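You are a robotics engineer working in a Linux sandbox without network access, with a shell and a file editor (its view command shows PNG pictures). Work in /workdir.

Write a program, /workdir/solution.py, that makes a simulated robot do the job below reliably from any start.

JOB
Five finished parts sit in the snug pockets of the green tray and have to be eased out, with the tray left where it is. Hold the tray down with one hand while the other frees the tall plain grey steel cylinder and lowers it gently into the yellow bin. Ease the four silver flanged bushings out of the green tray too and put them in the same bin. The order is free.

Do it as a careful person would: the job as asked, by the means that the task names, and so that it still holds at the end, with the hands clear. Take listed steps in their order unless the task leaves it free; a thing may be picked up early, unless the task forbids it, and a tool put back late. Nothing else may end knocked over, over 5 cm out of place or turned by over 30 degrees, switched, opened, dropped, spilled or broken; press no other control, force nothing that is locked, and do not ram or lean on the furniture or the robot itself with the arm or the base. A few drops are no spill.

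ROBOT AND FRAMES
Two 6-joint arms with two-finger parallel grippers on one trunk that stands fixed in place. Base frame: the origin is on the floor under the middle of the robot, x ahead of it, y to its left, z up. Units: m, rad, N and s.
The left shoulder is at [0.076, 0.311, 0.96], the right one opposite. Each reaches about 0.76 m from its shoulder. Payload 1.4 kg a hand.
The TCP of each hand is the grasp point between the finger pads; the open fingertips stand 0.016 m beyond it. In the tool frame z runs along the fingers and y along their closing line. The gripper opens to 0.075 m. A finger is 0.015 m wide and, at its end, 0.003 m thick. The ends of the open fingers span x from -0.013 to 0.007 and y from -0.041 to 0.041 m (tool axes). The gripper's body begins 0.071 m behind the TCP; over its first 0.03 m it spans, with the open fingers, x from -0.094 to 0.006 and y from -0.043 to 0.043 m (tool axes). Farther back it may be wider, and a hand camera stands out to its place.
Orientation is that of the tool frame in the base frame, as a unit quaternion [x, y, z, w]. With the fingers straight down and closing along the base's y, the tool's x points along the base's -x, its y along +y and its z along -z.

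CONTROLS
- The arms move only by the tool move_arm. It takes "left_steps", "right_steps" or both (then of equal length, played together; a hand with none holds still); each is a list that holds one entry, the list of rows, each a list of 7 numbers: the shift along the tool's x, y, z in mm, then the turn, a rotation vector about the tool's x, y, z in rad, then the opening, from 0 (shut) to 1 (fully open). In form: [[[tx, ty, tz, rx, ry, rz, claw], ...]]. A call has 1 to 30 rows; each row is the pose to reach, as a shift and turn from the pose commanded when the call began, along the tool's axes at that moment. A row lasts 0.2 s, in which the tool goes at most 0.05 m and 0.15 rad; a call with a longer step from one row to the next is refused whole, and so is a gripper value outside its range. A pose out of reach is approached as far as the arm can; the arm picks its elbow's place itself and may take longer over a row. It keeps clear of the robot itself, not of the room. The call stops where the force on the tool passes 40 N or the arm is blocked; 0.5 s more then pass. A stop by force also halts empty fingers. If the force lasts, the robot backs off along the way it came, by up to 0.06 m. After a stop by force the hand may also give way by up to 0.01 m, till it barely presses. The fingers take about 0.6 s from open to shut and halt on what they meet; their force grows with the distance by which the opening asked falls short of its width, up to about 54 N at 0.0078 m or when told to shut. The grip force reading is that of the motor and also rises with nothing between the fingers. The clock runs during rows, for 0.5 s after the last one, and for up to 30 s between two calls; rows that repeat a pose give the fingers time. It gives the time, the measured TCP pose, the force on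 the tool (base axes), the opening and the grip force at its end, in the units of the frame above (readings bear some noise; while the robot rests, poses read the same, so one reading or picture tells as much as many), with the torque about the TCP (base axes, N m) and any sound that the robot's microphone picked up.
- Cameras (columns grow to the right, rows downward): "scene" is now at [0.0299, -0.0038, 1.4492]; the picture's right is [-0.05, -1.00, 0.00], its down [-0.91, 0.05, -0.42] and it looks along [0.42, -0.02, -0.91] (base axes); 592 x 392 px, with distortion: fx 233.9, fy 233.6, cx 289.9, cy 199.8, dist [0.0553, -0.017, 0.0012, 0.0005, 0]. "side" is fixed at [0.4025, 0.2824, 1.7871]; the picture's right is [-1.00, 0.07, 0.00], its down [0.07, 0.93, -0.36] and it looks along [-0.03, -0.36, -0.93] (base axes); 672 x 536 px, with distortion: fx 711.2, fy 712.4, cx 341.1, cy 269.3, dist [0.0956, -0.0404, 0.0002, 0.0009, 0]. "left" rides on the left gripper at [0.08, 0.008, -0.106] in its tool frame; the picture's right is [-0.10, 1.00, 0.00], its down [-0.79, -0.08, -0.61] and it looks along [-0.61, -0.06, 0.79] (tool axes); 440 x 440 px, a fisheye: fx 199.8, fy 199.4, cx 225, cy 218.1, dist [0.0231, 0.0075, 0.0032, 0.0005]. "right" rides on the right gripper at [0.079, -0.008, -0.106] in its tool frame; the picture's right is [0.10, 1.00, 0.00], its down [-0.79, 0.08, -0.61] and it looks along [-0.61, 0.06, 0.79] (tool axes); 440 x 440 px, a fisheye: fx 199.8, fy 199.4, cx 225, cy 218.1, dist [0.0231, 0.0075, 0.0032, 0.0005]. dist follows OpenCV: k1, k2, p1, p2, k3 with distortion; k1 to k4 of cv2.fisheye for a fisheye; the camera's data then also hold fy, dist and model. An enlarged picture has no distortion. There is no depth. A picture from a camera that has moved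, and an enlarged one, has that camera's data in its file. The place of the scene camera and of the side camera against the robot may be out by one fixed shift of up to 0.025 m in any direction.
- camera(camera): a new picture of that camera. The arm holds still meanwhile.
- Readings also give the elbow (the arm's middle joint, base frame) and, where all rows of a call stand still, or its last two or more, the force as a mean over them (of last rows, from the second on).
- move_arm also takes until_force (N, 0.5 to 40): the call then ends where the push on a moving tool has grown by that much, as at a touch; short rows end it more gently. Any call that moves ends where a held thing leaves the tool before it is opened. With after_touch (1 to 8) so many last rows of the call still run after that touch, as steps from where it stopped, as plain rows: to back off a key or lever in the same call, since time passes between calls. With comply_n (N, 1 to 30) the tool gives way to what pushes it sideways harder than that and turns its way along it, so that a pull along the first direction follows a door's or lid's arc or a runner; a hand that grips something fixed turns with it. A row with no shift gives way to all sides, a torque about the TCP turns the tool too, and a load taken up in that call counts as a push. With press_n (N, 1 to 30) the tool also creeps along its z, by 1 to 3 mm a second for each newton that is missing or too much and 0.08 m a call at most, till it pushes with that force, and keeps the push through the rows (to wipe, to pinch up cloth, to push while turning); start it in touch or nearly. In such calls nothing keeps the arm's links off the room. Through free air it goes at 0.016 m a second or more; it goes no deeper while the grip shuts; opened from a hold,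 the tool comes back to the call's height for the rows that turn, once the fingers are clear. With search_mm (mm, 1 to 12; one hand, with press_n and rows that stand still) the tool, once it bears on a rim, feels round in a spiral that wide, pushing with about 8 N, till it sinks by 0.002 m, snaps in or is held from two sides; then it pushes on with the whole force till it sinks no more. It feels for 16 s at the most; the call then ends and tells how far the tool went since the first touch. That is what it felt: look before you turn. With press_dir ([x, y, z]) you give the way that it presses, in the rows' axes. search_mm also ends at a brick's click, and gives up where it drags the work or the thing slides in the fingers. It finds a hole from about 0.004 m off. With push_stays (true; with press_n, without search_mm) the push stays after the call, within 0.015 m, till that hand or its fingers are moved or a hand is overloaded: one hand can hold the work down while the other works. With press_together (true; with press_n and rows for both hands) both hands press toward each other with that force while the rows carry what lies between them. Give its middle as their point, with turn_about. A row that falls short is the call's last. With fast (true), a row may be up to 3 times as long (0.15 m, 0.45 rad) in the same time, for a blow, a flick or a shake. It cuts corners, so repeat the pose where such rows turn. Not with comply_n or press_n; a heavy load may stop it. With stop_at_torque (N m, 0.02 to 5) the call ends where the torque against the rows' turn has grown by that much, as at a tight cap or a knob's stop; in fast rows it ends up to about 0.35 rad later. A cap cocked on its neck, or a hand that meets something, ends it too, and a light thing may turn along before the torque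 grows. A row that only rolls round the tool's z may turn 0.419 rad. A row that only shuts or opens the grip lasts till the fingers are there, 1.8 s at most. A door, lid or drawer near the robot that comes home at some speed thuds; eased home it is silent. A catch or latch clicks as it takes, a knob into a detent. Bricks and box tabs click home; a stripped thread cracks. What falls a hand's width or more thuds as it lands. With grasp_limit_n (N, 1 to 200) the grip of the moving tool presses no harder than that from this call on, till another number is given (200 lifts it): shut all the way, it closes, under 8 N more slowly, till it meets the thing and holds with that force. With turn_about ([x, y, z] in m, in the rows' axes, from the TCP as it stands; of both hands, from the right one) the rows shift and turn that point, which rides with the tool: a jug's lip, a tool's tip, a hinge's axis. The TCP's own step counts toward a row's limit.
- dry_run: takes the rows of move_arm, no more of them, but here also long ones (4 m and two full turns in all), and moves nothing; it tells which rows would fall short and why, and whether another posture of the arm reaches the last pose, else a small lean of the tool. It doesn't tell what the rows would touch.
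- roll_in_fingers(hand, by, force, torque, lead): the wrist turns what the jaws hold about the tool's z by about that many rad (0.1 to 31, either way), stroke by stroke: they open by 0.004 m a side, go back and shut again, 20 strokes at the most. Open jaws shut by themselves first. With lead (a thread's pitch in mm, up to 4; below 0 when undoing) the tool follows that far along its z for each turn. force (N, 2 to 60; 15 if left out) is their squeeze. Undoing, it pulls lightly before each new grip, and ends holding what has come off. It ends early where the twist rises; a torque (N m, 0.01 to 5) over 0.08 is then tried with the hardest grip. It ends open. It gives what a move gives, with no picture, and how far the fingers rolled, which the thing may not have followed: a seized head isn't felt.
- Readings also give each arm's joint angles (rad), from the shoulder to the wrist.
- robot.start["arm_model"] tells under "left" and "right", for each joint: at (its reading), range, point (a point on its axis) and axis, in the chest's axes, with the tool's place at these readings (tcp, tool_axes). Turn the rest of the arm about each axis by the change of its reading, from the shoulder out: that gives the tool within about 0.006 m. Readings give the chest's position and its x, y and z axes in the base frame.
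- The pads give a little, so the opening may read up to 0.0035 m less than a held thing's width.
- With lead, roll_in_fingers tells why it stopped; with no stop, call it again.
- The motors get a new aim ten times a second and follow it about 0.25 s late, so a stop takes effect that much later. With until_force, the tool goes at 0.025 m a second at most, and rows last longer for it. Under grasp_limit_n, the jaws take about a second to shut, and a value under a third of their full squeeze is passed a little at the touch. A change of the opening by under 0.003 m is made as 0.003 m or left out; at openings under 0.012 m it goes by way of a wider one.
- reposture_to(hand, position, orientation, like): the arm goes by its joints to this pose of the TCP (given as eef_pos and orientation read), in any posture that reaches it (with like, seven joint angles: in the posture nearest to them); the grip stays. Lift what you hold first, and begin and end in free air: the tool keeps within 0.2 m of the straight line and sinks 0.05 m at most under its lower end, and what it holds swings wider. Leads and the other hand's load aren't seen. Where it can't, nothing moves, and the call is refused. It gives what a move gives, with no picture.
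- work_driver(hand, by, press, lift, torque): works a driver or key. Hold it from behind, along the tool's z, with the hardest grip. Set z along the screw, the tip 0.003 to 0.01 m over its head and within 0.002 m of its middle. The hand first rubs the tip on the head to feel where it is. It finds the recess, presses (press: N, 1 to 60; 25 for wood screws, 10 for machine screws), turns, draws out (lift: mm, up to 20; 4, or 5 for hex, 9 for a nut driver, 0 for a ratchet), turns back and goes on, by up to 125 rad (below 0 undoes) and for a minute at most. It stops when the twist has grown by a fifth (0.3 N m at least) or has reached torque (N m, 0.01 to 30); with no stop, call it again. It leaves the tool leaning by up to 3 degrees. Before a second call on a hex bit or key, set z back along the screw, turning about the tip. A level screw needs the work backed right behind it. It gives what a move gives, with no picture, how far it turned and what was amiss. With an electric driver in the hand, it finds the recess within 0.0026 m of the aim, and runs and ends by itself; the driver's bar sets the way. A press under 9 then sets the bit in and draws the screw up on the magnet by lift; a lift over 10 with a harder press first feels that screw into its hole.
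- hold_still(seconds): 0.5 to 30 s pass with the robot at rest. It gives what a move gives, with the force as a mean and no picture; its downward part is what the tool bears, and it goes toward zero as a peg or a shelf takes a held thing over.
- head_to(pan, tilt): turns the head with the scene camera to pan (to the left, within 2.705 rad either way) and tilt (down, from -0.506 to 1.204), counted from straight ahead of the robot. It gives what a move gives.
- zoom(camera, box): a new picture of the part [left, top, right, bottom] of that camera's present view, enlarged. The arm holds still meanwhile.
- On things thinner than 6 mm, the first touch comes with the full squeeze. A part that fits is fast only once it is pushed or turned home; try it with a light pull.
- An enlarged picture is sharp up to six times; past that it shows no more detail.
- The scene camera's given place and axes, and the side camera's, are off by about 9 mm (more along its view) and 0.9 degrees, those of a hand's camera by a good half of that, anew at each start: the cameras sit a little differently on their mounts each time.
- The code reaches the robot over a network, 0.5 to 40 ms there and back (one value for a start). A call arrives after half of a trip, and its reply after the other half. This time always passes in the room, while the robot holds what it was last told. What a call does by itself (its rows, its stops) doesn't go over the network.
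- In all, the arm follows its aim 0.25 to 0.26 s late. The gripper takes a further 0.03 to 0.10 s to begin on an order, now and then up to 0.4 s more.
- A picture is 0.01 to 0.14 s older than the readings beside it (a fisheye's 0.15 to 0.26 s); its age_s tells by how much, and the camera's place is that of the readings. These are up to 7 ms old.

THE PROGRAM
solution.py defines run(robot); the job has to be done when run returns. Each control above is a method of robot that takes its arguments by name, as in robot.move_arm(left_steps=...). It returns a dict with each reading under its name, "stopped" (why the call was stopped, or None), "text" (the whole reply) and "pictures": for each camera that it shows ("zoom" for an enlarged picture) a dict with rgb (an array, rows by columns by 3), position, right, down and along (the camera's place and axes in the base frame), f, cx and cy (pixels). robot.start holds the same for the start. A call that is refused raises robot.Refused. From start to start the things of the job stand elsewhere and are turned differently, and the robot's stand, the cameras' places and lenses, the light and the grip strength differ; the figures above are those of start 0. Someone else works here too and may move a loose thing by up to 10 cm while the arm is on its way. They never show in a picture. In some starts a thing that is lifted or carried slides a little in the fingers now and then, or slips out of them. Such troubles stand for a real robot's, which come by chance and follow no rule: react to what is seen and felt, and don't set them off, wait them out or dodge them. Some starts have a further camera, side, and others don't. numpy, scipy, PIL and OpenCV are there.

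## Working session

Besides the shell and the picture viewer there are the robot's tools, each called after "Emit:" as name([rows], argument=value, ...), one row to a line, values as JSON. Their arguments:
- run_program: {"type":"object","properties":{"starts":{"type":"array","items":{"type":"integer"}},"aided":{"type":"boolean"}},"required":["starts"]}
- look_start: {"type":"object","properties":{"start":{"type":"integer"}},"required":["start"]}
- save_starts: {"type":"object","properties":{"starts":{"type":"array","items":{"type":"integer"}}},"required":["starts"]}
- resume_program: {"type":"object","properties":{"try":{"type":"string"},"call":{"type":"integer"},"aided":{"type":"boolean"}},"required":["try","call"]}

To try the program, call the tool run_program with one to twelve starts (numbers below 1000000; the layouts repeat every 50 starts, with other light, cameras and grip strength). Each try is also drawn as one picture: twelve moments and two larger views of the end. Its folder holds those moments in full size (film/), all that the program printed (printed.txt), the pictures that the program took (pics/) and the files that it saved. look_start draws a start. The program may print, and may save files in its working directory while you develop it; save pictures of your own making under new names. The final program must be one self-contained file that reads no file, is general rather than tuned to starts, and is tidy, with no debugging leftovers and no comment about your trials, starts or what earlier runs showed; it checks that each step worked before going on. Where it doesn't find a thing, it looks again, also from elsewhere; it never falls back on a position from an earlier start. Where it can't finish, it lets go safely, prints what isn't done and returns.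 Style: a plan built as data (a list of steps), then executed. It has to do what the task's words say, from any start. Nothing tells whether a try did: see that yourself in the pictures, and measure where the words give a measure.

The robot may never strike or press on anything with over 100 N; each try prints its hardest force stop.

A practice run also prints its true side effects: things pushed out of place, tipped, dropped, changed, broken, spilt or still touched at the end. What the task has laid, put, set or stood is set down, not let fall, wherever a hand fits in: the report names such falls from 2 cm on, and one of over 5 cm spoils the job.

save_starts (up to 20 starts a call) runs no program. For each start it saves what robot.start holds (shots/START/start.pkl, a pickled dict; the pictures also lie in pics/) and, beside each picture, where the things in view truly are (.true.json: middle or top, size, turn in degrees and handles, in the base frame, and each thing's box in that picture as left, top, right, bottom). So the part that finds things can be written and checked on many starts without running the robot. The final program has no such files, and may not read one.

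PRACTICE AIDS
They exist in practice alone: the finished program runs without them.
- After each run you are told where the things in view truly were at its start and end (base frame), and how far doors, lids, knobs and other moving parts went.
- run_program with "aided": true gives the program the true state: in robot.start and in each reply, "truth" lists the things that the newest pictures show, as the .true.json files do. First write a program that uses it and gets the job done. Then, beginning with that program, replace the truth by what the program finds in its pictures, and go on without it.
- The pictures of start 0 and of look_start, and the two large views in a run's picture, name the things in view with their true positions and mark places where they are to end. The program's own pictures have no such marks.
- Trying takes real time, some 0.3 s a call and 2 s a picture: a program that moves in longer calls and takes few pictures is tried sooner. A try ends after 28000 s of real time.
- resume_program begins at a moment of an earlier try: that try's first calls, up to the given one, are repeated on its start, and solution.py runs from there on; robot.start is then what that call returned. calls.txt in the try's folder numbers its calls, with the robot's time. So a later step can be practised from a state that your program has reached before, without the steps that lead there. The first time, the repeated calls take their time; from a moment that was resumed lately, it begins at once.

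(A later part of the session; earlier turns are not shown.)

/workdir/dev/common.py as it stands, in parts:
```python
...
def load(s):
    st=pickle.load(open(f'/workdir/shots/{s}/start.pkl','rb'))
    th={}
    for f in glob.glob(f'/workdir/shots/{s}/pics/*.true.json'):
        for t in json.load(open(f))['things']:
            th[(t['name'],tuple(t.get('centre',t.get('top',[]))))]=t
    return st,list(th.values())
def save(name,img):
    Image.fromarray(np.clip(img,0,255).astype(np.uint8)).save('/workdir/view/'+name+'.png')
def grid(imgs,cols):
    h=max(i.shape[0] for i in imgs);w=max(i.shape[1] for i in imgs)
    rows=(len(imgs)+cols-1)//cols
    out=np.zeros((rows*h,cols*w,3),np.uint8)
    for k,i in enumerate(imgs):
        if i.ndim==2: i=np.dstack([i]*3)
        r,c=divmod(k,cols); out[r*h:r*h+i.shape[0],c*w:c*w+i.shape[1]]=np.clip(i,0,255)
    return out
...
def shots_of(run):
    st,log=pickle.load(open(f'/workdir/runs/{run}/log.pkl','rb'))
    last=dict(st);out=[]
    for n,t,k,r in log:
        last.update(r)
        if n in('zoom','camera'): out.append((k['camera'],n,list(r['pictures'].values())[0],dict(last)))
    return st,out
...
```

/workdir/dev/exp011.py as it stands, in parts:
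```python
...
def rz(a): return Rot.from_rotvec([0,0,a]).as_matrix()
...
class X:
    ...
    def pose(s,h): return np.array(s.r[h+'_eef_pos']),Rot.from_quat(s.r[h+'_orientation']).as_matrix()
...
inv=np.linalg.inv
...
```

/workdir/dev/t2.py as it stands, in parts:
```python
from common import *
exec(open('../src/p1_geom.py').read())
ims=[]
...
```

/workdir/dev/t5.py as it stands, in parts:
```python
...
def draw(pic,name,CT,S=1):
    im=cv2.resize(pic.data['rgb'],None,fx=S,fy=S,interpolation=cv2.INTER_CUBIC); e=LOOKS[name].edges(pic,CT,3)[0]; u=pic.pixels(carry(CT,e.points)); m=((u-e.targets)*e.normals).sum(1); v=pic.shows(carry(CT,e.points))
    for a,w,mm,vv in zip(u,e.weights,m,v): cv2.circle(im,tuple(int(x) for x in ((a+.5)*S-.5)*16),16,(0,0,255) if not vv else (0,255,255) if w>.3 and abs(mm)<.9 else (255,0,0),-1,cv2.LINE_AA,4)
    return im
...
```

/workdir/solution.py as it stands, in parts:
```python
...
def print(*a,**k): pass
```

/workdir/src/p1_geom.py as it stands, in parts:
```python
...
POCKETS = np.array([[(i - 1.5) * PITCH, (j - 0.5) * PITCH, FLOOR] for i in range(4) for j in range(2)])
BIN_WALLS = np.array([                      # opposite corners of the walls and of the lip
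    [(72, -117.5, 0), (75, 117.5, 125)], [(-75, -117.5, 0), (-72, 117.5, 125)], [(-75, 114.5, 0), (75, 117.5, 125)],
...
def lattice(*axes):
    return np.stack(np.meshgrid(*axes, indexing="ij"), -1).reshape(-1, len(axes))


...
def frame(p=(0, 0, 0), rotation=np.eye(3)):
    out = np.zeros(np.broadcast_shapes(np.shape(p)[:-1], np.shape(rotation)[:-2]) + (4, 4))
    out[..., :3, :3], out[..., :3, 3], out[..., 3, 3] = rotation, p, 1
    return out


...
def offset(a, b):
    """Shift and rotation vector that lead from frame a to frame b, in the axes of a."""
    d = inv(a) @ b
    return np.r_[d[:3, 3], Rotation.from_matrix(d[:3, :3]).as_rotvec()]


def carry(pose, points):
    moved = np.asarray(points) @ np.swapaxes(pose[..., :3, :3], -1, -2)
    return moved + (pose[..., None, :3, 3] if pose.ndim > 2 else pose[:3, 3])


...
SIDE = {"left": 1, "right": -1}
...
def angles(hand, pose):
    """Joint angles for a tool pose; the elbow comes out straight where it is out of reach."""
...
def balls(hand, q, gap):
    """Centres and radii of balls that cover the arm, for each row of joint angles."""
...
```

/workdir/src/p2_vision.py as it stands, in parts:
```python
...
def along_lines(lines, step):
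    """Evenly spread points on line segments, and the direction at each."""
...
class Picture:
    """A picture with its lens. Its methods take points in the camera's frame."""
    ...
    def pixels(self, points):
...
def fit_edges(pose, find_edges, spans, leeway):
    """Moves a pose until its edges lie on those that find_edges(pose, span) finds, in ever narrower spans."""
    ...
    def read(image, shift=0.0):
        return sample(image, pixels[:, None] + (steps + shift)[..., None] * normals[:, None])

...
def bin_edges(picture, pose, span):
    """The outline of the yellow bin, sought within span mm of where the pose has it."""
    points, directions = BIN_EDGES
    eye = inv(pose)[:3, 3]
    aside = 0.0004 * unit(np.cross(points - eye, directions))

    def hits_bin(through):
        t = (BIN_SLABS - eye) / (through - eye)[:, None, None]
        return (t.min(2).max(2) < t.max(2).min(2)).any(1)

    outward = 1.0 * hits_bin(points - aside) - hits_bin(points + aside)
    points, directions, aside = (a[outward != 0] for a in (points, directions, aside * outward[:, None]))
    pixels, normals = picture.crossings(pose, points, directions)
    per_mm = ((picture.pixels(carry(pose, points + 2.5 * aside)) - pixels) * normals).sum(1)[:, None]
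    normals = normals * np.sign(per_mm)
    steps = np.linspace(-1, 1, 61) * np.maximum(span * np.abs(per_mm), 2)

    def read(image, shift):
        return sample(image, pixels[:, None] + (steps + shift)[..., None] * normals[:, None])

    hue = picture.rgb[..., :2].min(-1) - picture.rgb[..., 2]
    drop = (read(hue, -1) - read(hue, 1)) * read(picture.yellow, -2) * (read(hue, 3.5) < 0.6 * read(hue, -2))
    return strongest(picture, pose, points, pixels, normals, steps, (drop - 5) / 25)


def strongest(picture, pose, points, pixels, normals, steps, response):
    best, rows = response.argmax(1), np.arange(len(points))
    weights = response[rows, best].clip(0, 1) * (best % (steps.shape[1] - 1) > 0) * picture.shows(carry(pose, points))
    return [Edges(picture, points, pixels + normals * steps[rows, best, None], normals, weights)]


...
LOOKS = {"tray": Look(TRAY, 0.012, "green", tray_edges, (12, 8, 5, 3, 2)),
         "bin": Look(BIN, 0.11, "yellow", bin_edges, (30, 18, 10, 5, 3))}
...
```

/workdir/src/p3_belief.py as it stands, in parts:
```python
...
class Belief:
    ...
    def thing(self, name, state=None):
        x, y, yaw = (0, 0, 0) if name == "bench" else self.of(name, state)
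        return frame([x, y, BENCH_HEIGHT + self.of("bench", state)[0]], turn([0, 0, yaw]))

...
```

Emit:
run_program(starts=[1,5], aided=true)

```text
start 1: the program ran to its end; ended at 23 s after 24 calls; force stops 0; side effects: none; picture: runs/013_start1/film.png
truly, at the start (base frame, m): pocket tray middle [0.427, 0.08, 0.723], turned -90.0 degrees; steel blank middle [0.402, 0.004, 0.749], turned -90.0 degrees; parts bin middle [0.396, -0.267, 0.777], turned 73.0 degrees; flanged bushing middle [0.402, 0.105, 0.732], turned -90.0 degrees; flanged bushing middle [0.452, 0.105, 0.732], turned -90.0 degrees; flanged bushing middle [0.452, 0.055, 0.732], turned -90.0 degrees; flanged bushing middle [0.452, 0.156, 0.732], turned -90.0 degrees; reject tray middle [0.564, 0.42, 0.735], turned -90.0 degrees
truly, at the end (base frame, m): pocket tray middle [0.427, 0.08, 0.723], turned -90.0 degrees; steel blank middle [0.402, 0.004, 0.749], turned -90.0 degrees; parts bin middle [0.396, -0.267, 0.777], turned 73.0 degrees; flanged bushing middle [0.402, 0.105, 0.732], turned -90.0 degrees; flanged bushing middle [0.452, 0.105, 0.732], turned -90.0 degrees; flanged bushing middle [0.452, 0.055, 0.732], turned -90.0 degrees; flanged bushing middle [0.452, 0.156, 0.732], turned -90.0 degrees; bench scale tare button middle [0.589, -0.365, 0.734], slid to -0.0 (shut 0.0, open 0.002); bench scale middle [0.675, -0.31, 0.724], turned -90.0 degrees; gauge lifting lever middle [0.835, -0.343, 0.9], turned to 0.0 degrees (shut 0.0, open 60.0)
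truly, parts that move: bench scale tare button slides from 0 (shut) to 2 (open) mm: -0 at the start, -0 to -0 on the way, -0 at the end; gauge lifting lever turns from 0 (shut) to 60 (open) degrees: 0 at the start, 0 to 0 on the way, 0 at the end

start 5: the program ran to its end; ended at 24 s after 24 calls; force stops 0; side effects: none; picture: runs/013_start5/film.png
truly, at the start (base frame, m): pocket tray middle [0.477, 0.13, 0.723], turned -90.0 degrees; steel blank middle [0.452, 0.054, 0.749], turned -90.0 degrees; parts bin middle [0.464, -0.166, 0.777], turned -72.0 degrees; flanged bushing middle [0.452, 0.155, 0.732], turned -90.0 degrees; flanged bushing middle [0.502, 0.155, 0.732], turned -90.0 degrees; flanged bushing middle [0.502, 0.105, 0.732], turned -90.0 degrees; flanged bushing middle [0.502, 0.206, 0.732], turned -90.0 degrees
truly, at the end (base frame, m): pocket tray middle [0.477, 0.13, 0.723], turned -90.0 degrees; steel blank middle [0.452, 0.054, 0.749], turned -90.0 degrees; parts bin middle [0.464, -0.166, 0.777], turned -72.0 degrees; flanged bushing middle [0.452, 0.155, 0.732], turned -90.0 degrees; flanged bushing middle [0.502, 0.155, 0.732], turned -90.0 degrees; flanged bushing middle [0.502, 0.105, 0.732], turned -90.0 degrees; flanged bushing middle [0.502, 0.206, 0.732], turned -90.0 degrees; bench scale tare button middle [0.639, -0.315, 0.734], slid to -0.0 (shut 0.0, open 0.002); bench scale middle [0.725, -0.26, 0.724], turned -90.0 degrees; gauge lifting lever middle [0.885, -0.293, 0.9], turned to 0.0 degrees (shut 0.0, open 60.0)
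truly, parts that move: bench scale tare button slides from 0 (shut) to 2 (open) mm: -0 at the start, -0 to -0 on the way, -0 at the end; gauge lifting lever turns from 0 (shut) to 60 (open) degrees: 0 at the start, 0 to 0 on the way, 0 at the end; gauge power button slides from 0 (shut) to 3 (open) mm: -0 at the start, -0 to -0 on the way, -0 at the end
```

```bash
cd /workdir/dev; python - <<'E'
from common import *
ims=[]
for s in(1,5):
    st,sh=shots_of(f'013_start{s}')
    z=[a[2]['rgb'] for a in sh if a[1]=='zoom'][1:]; print([i.shape for i in z]); ims+=z[1:]
save('a',cv2.resize(grid(ims,4),None,fx=.7,fy=.7,interpolation=cv2.INTER_AREA))
E
```

```text
[(393, 592, 3), (440, 440, 3), (440, 440, 3), (440, 440, 3), (440, 440, 3), (440, 440, 3), (440, 440, 3)]
[(393, 592, 3), (440, 440, 3), (440, 440, 3), (440, 440, 3), (440, 440, 3), (440, 440, 3), (440, 440, 3)]
```

View /workdir/view/a.png

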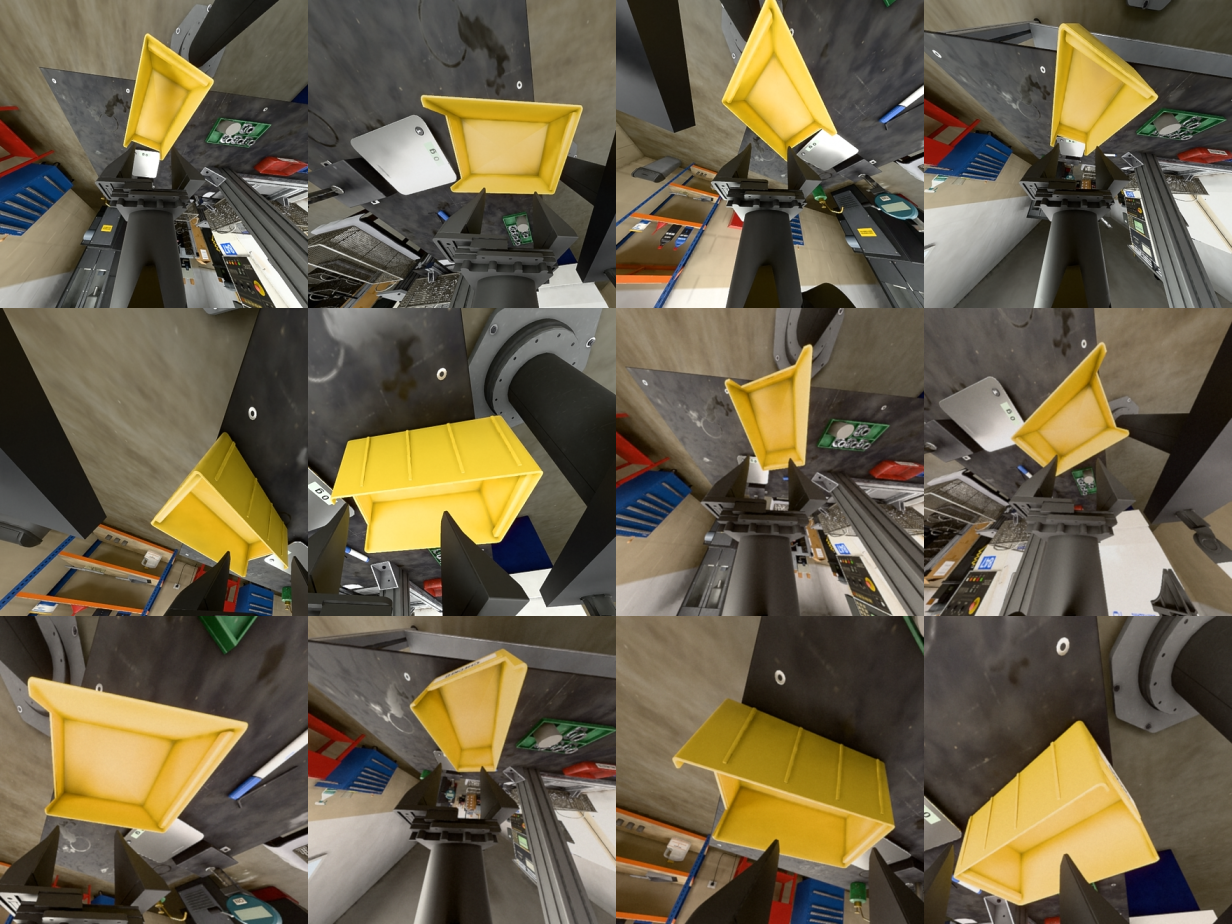

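```bash
cd /workdir/src; python - <<'E'
s=open('p1_geom.py').read()
a=s.index('BIN_WALLS');b=s.index('\n# width')
s=s[:a]+'''BIN_WALLS = np.array([                      # opposite corners of the walls, the corner posts and the lip
    [(72, -117.5, 0), (75, 117.5, 125)], [(-75, -117.5, 0), (-72, 117.5, 125)],
    [(-75, 114.5, 0), (75, 117.5, 125)], [(-75, -117.5, 0), (75, -114.5, 65)],
    [(67, -117.5, 65), (75, -114.5, 125)], [(-75, -117.5, 65), (-67, -114.5, 125)],
    [(-72, 106, 120), (72, 114.5, 124)]]) / 1000
'''+s[b:]
open('p1_geom.py','w').write(s)
E
cd ../dev; cat > t6.py <<'E'
from t5 import *
m,M=pickle.load(open('ba.pkl','rb'))
ims=[]
for s in (1,5):
    st,sh=shots_of(f'013_start{s}'); b=thing(st['truth'],'parts bin'); WB=frame([*b['centre'][:2],.715],rz(np.radians(b['yaw'])))
    for h,n,d,r in [a for a in sh if a[0]=='right' and a[1]=='camera']:
        pic=Picture(h,d); T=frame(*pose(r,h)); WC=T@M[s,SIDE[h]]; C,rad=balls(h,angles(h,T)[None],r[h+'_finger_gap']); C=carry(inv(WC),C[0]); k=norm(C,axis=1)>rad+.03; pic.screens=C[k],rad[k]+.004
        t0=time.time(); g=[inv(WC)@WB]
        f=fit_edges(g[0],functools.partial(bin_edges,pic),LOOKS['bin'].spans,np.array([.02]*3+[.05,.05,.1]))
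        print(s,f.matched,'%.2f'%f.share,offset(inv(WC)@WB,f.pose)*1000,np.sqrt(np.diag(f.cover))*1000,'%.2f'%(time.time()-t0)); ims.append(draw(pic,'bin',f.pose,3)[30:930,120:1200])
save('a',cv2.resize(grid([ims[i] for i in(1,2,5,8,9,10)],3),None,fx=.6,fy=.6,interpolation=cv2.INTER_AREA))
E
python t6.py
```

```text
1 81 0.77 [ 19.8  -5.7  -2.9 -40.9 -82.6 -29.8] [ 2.   0.6  0.6  7.5 20.   4. ] 0.09
1 75 0.73 [ 19.7   1.9  -6.8 -20.7 -68.3 -25.7] [ 1.5  0.6  0.6  8.6 14.2  3.6] 0.09
1 78 0.89 [ 11.4 -14.    5.5 -54.2 -67.8 -34.9] [ 1.9  0.5  0.6  6.8 19.8  3.8] 0.08
1 141 0.75 [ 17.7  -8.6   7.3 -55.8 -77.5   5.8] [ 1.5  0.4  0.7  4.4 14.1  3.6] 0.10
1 277 0.90 [ 16.4   4.5 -14.  -35.8 -50.  -24. ] [0.5 0.4 0.8 3.1 6.7 2.7] 0.09
1 139 0.76 [  14.8  -18.6    3.2  -64.5 -100.1  -30. ] [ 0.9  0.6  0.8  7.1 10.1  6.7] 0.11
5 66 0.63 [-13.1  10.2   2.7  81.5  47.9  -8.1] [ 1.7  0.7  0.7  8.1 16.3  4. ] 0.10
5 74 0.73 [-11.    2.9  -3.   40.4   5.6 -22.9] [ 1.6  0.7  0.6  7.9 16.1  3.5] 0.09
5 80 0.73 [ -8.8  11.8   6.6  41.7  50.3 -26.2] [ 1.1  0.6  0.6  8.8 11.1  4.5] 0.10
5 115 0.66 [ -9.7  13.3   2.7  42.3 -13.1   0.1] [ 0.9  0.4  0.5  4.3 10.3  3.7] 0.10
5 139 0.75 [-12.1   2.2 -12.   28.   30.9 -14.8] [0.7 0.6 0.7 7.1 7.  6.1] 0.10
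5 182 0.78 [ -8.5  17.4   3.1 110.   31.  -39.5] [ 0.7  0.5  0.8  7.5 15.8  5.4] 0.10
```

View /workdir/view/a.png

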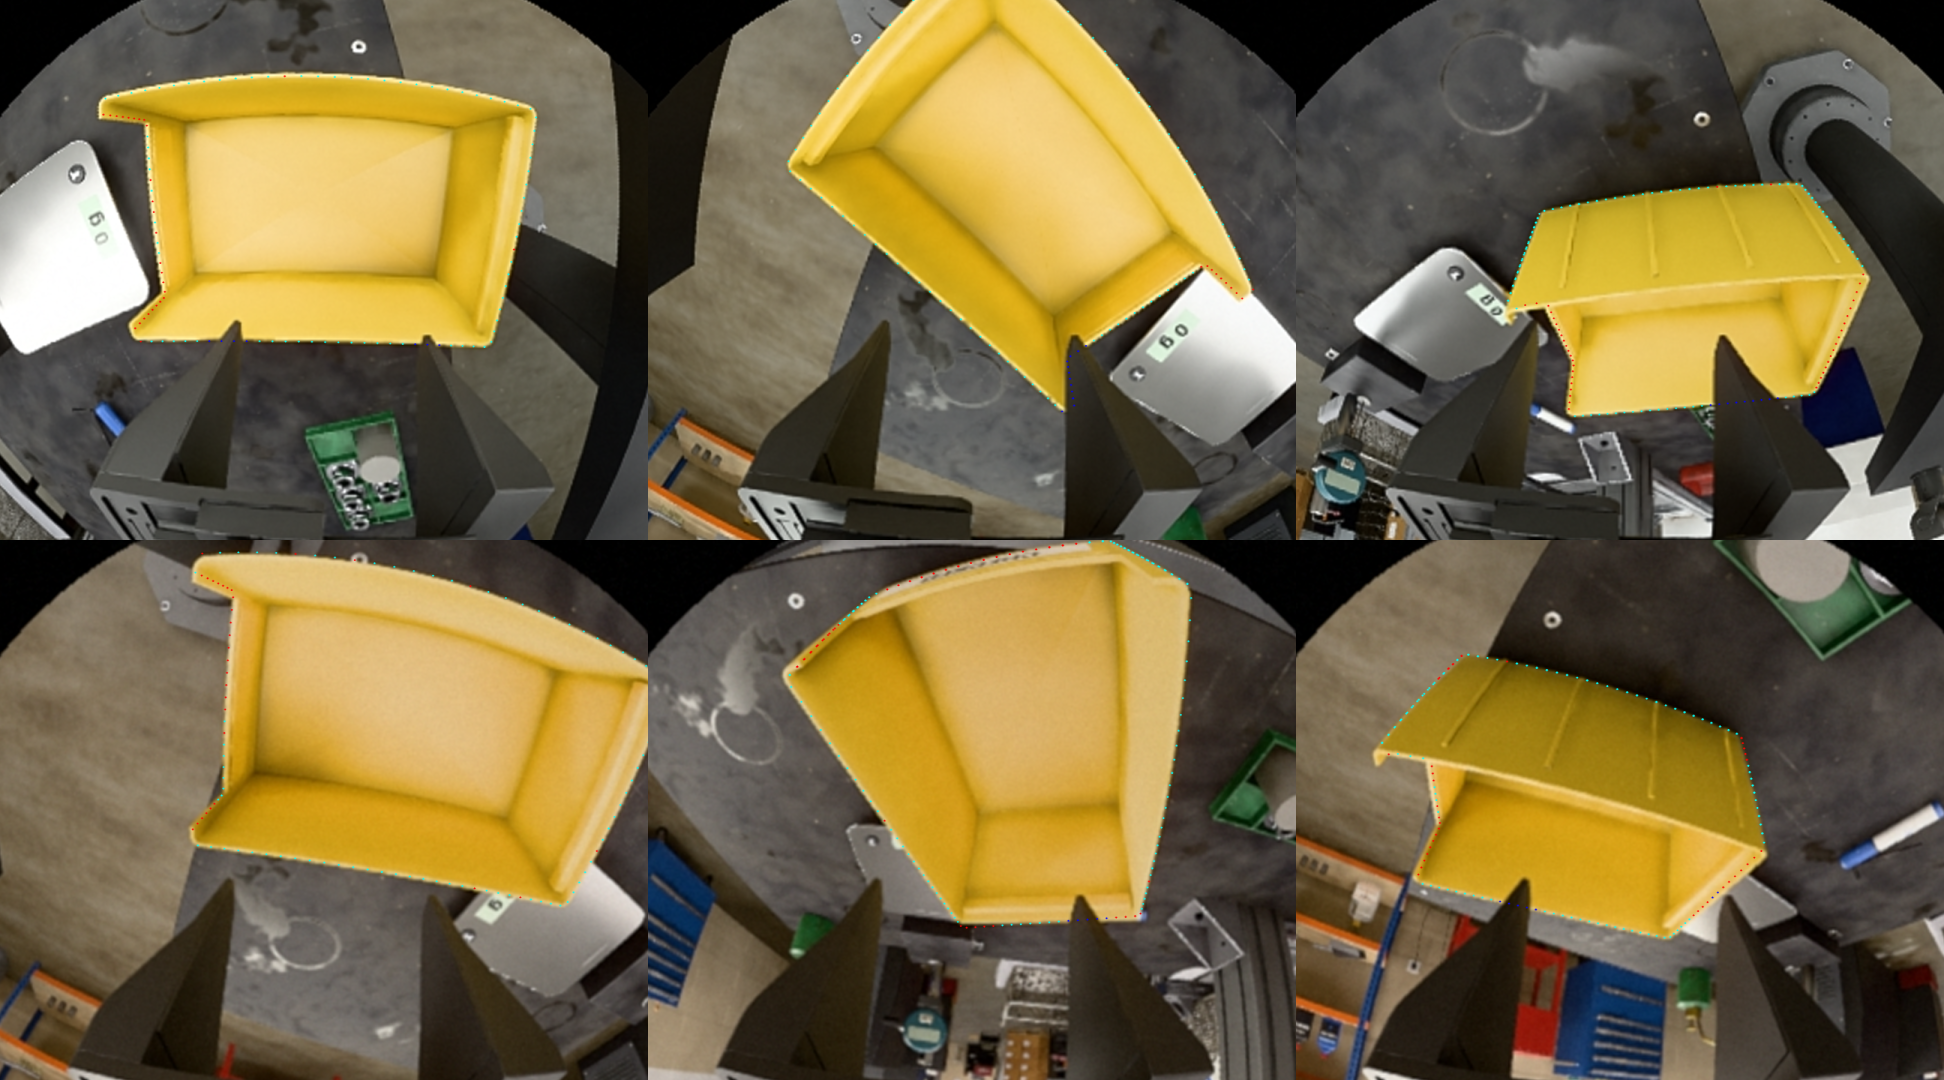

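```bash
cd /workdir/src; python - <<'E'
s=open('p2_vision.py').read()
a=s.index('    hue = picture.rgb');b=s.index('\n\ndef strongest')
s=s[:a]+'''    contrast = norm(read(picture.rgb, -0.8) - read(picture.rgb, 0.8), axis=-1)
    response = contrast * (read(picture.yellow, -2.5) - read(picture.yellow, 3.5))
    return strongest(picture, pose, points, pixels, normals, steps, (response - 5) / 25)
'''+s[b:]
s=s.replace('''    points, directions, aside = (a[outward != 0] for a in (points, directions, aside * outward[:, None]))
''','''    rim = np.flatnonzero(outward)
    rim = rim[np.unique(picture.pixels(carry(pose, points[rim])) // 5, axis=0, return_index=True)[1]]
    points, directions, aside = points[rim], directions[rim], aside[rim] * outward[rim, None]
''')
open('p2_vision.py','w').write(s)
E
cd ../dev; cat > t7.py <<'E'
import t5
from t5 import *
m,M=pickle.load(open('ba.pkl','rb'))
D=[]
for run,s in (('013',1),('013',5),('006',14),('006',3)):
    st,sh=shots_of(f'{run}_start{s}'); b=thing(st['truth'],'parts bin'); WB=frame([*b['centre'][:2],.715],rz(np.radians(b['yaw'])))
    for h,n,d,r in [a for a in sh if a[0]=='right' and a[1]=='camera'][-6 if run=='013' else -2:]:
        pic=Picture(h,d); T=frame(*pose(r,h)); WC=T@M[s,SIDE[h]]; C,rad=balls(h,angles(h,T)[None],r[h+'_finger_gap']); C=carry(inv(WC),C[0]); k=norm(C,axis=1)>rad+.03; pic.screens=C[k],rad[k]+.004
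        D.append([pic,fit_edges(inv(WC)@WB,functools.partial(bin_edges,pic),LOOKS['bin'].spans,np.array([.02]*3+[.05,.05,.1])).pose])
def ev(p):
    px,fh,x,y,z,t,fy=p
    W=np.array([[(x-t,-y,0),(x,y,z)],[(-x,-y,0),(t-x,y,z)],[(-x,y-t,0),(x,y,z)],[(-x,-y-fy,0),(x,t-y,fh)],[(px,-y,fh),(x,t-y,z)],[(-x,-y,fh),(-px,t-y,z)],[(-x,-y,0),(x,y,4)]])/1000
    t5.BIN_SLABS=W; t5.BIN_EDGES=along_lines([(a,b) for slab in W for a,b in itertools.combinations(lattice(*slab.T),2) if (a!=b).sum()==1 and norm(a-b)>.02],.008)
    E=[]
    for pic,CT in D:
        f=fit_edges(CT,functools.partial(bin_edges,pic),(5,3),np.array([.02]*3+[.05,.05,.1])); e=bin_edges(pic,f.pose,5)[0]; mm=((pic.pixels(carry(f.pose,e.points))-e.targets)*e.normals).sum(1)[e.weights>.3]; E.append(np.log1p((mm/.4)**2).mean())
    return np.mean(E)
p=np.array([64.,65,75,117.5,125,3,0]); best=ev(p); print(best)
for step in(2,1,.5):
  for rep in range(2):
    for i in (0,1,2,3,4,5,6):
        for d in(step,-step):
            q=p.copy();q[i]+=d;v=ev(q)
            if v<best-.002: p,best=q,v;break
  print(p,best)
E
python t7.py
```

```text
0.7180345957416219
[ 62.   67.   75.  117.5 125.    3.    0. ] 0.6913371342153927
[ 63.   67.   75.  117.5 125.    1.   -1. ] 0.6269771249346985
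[ 63.   68.   75.  117.5 125.    1.   -1. ] 0.6016128881130987
```

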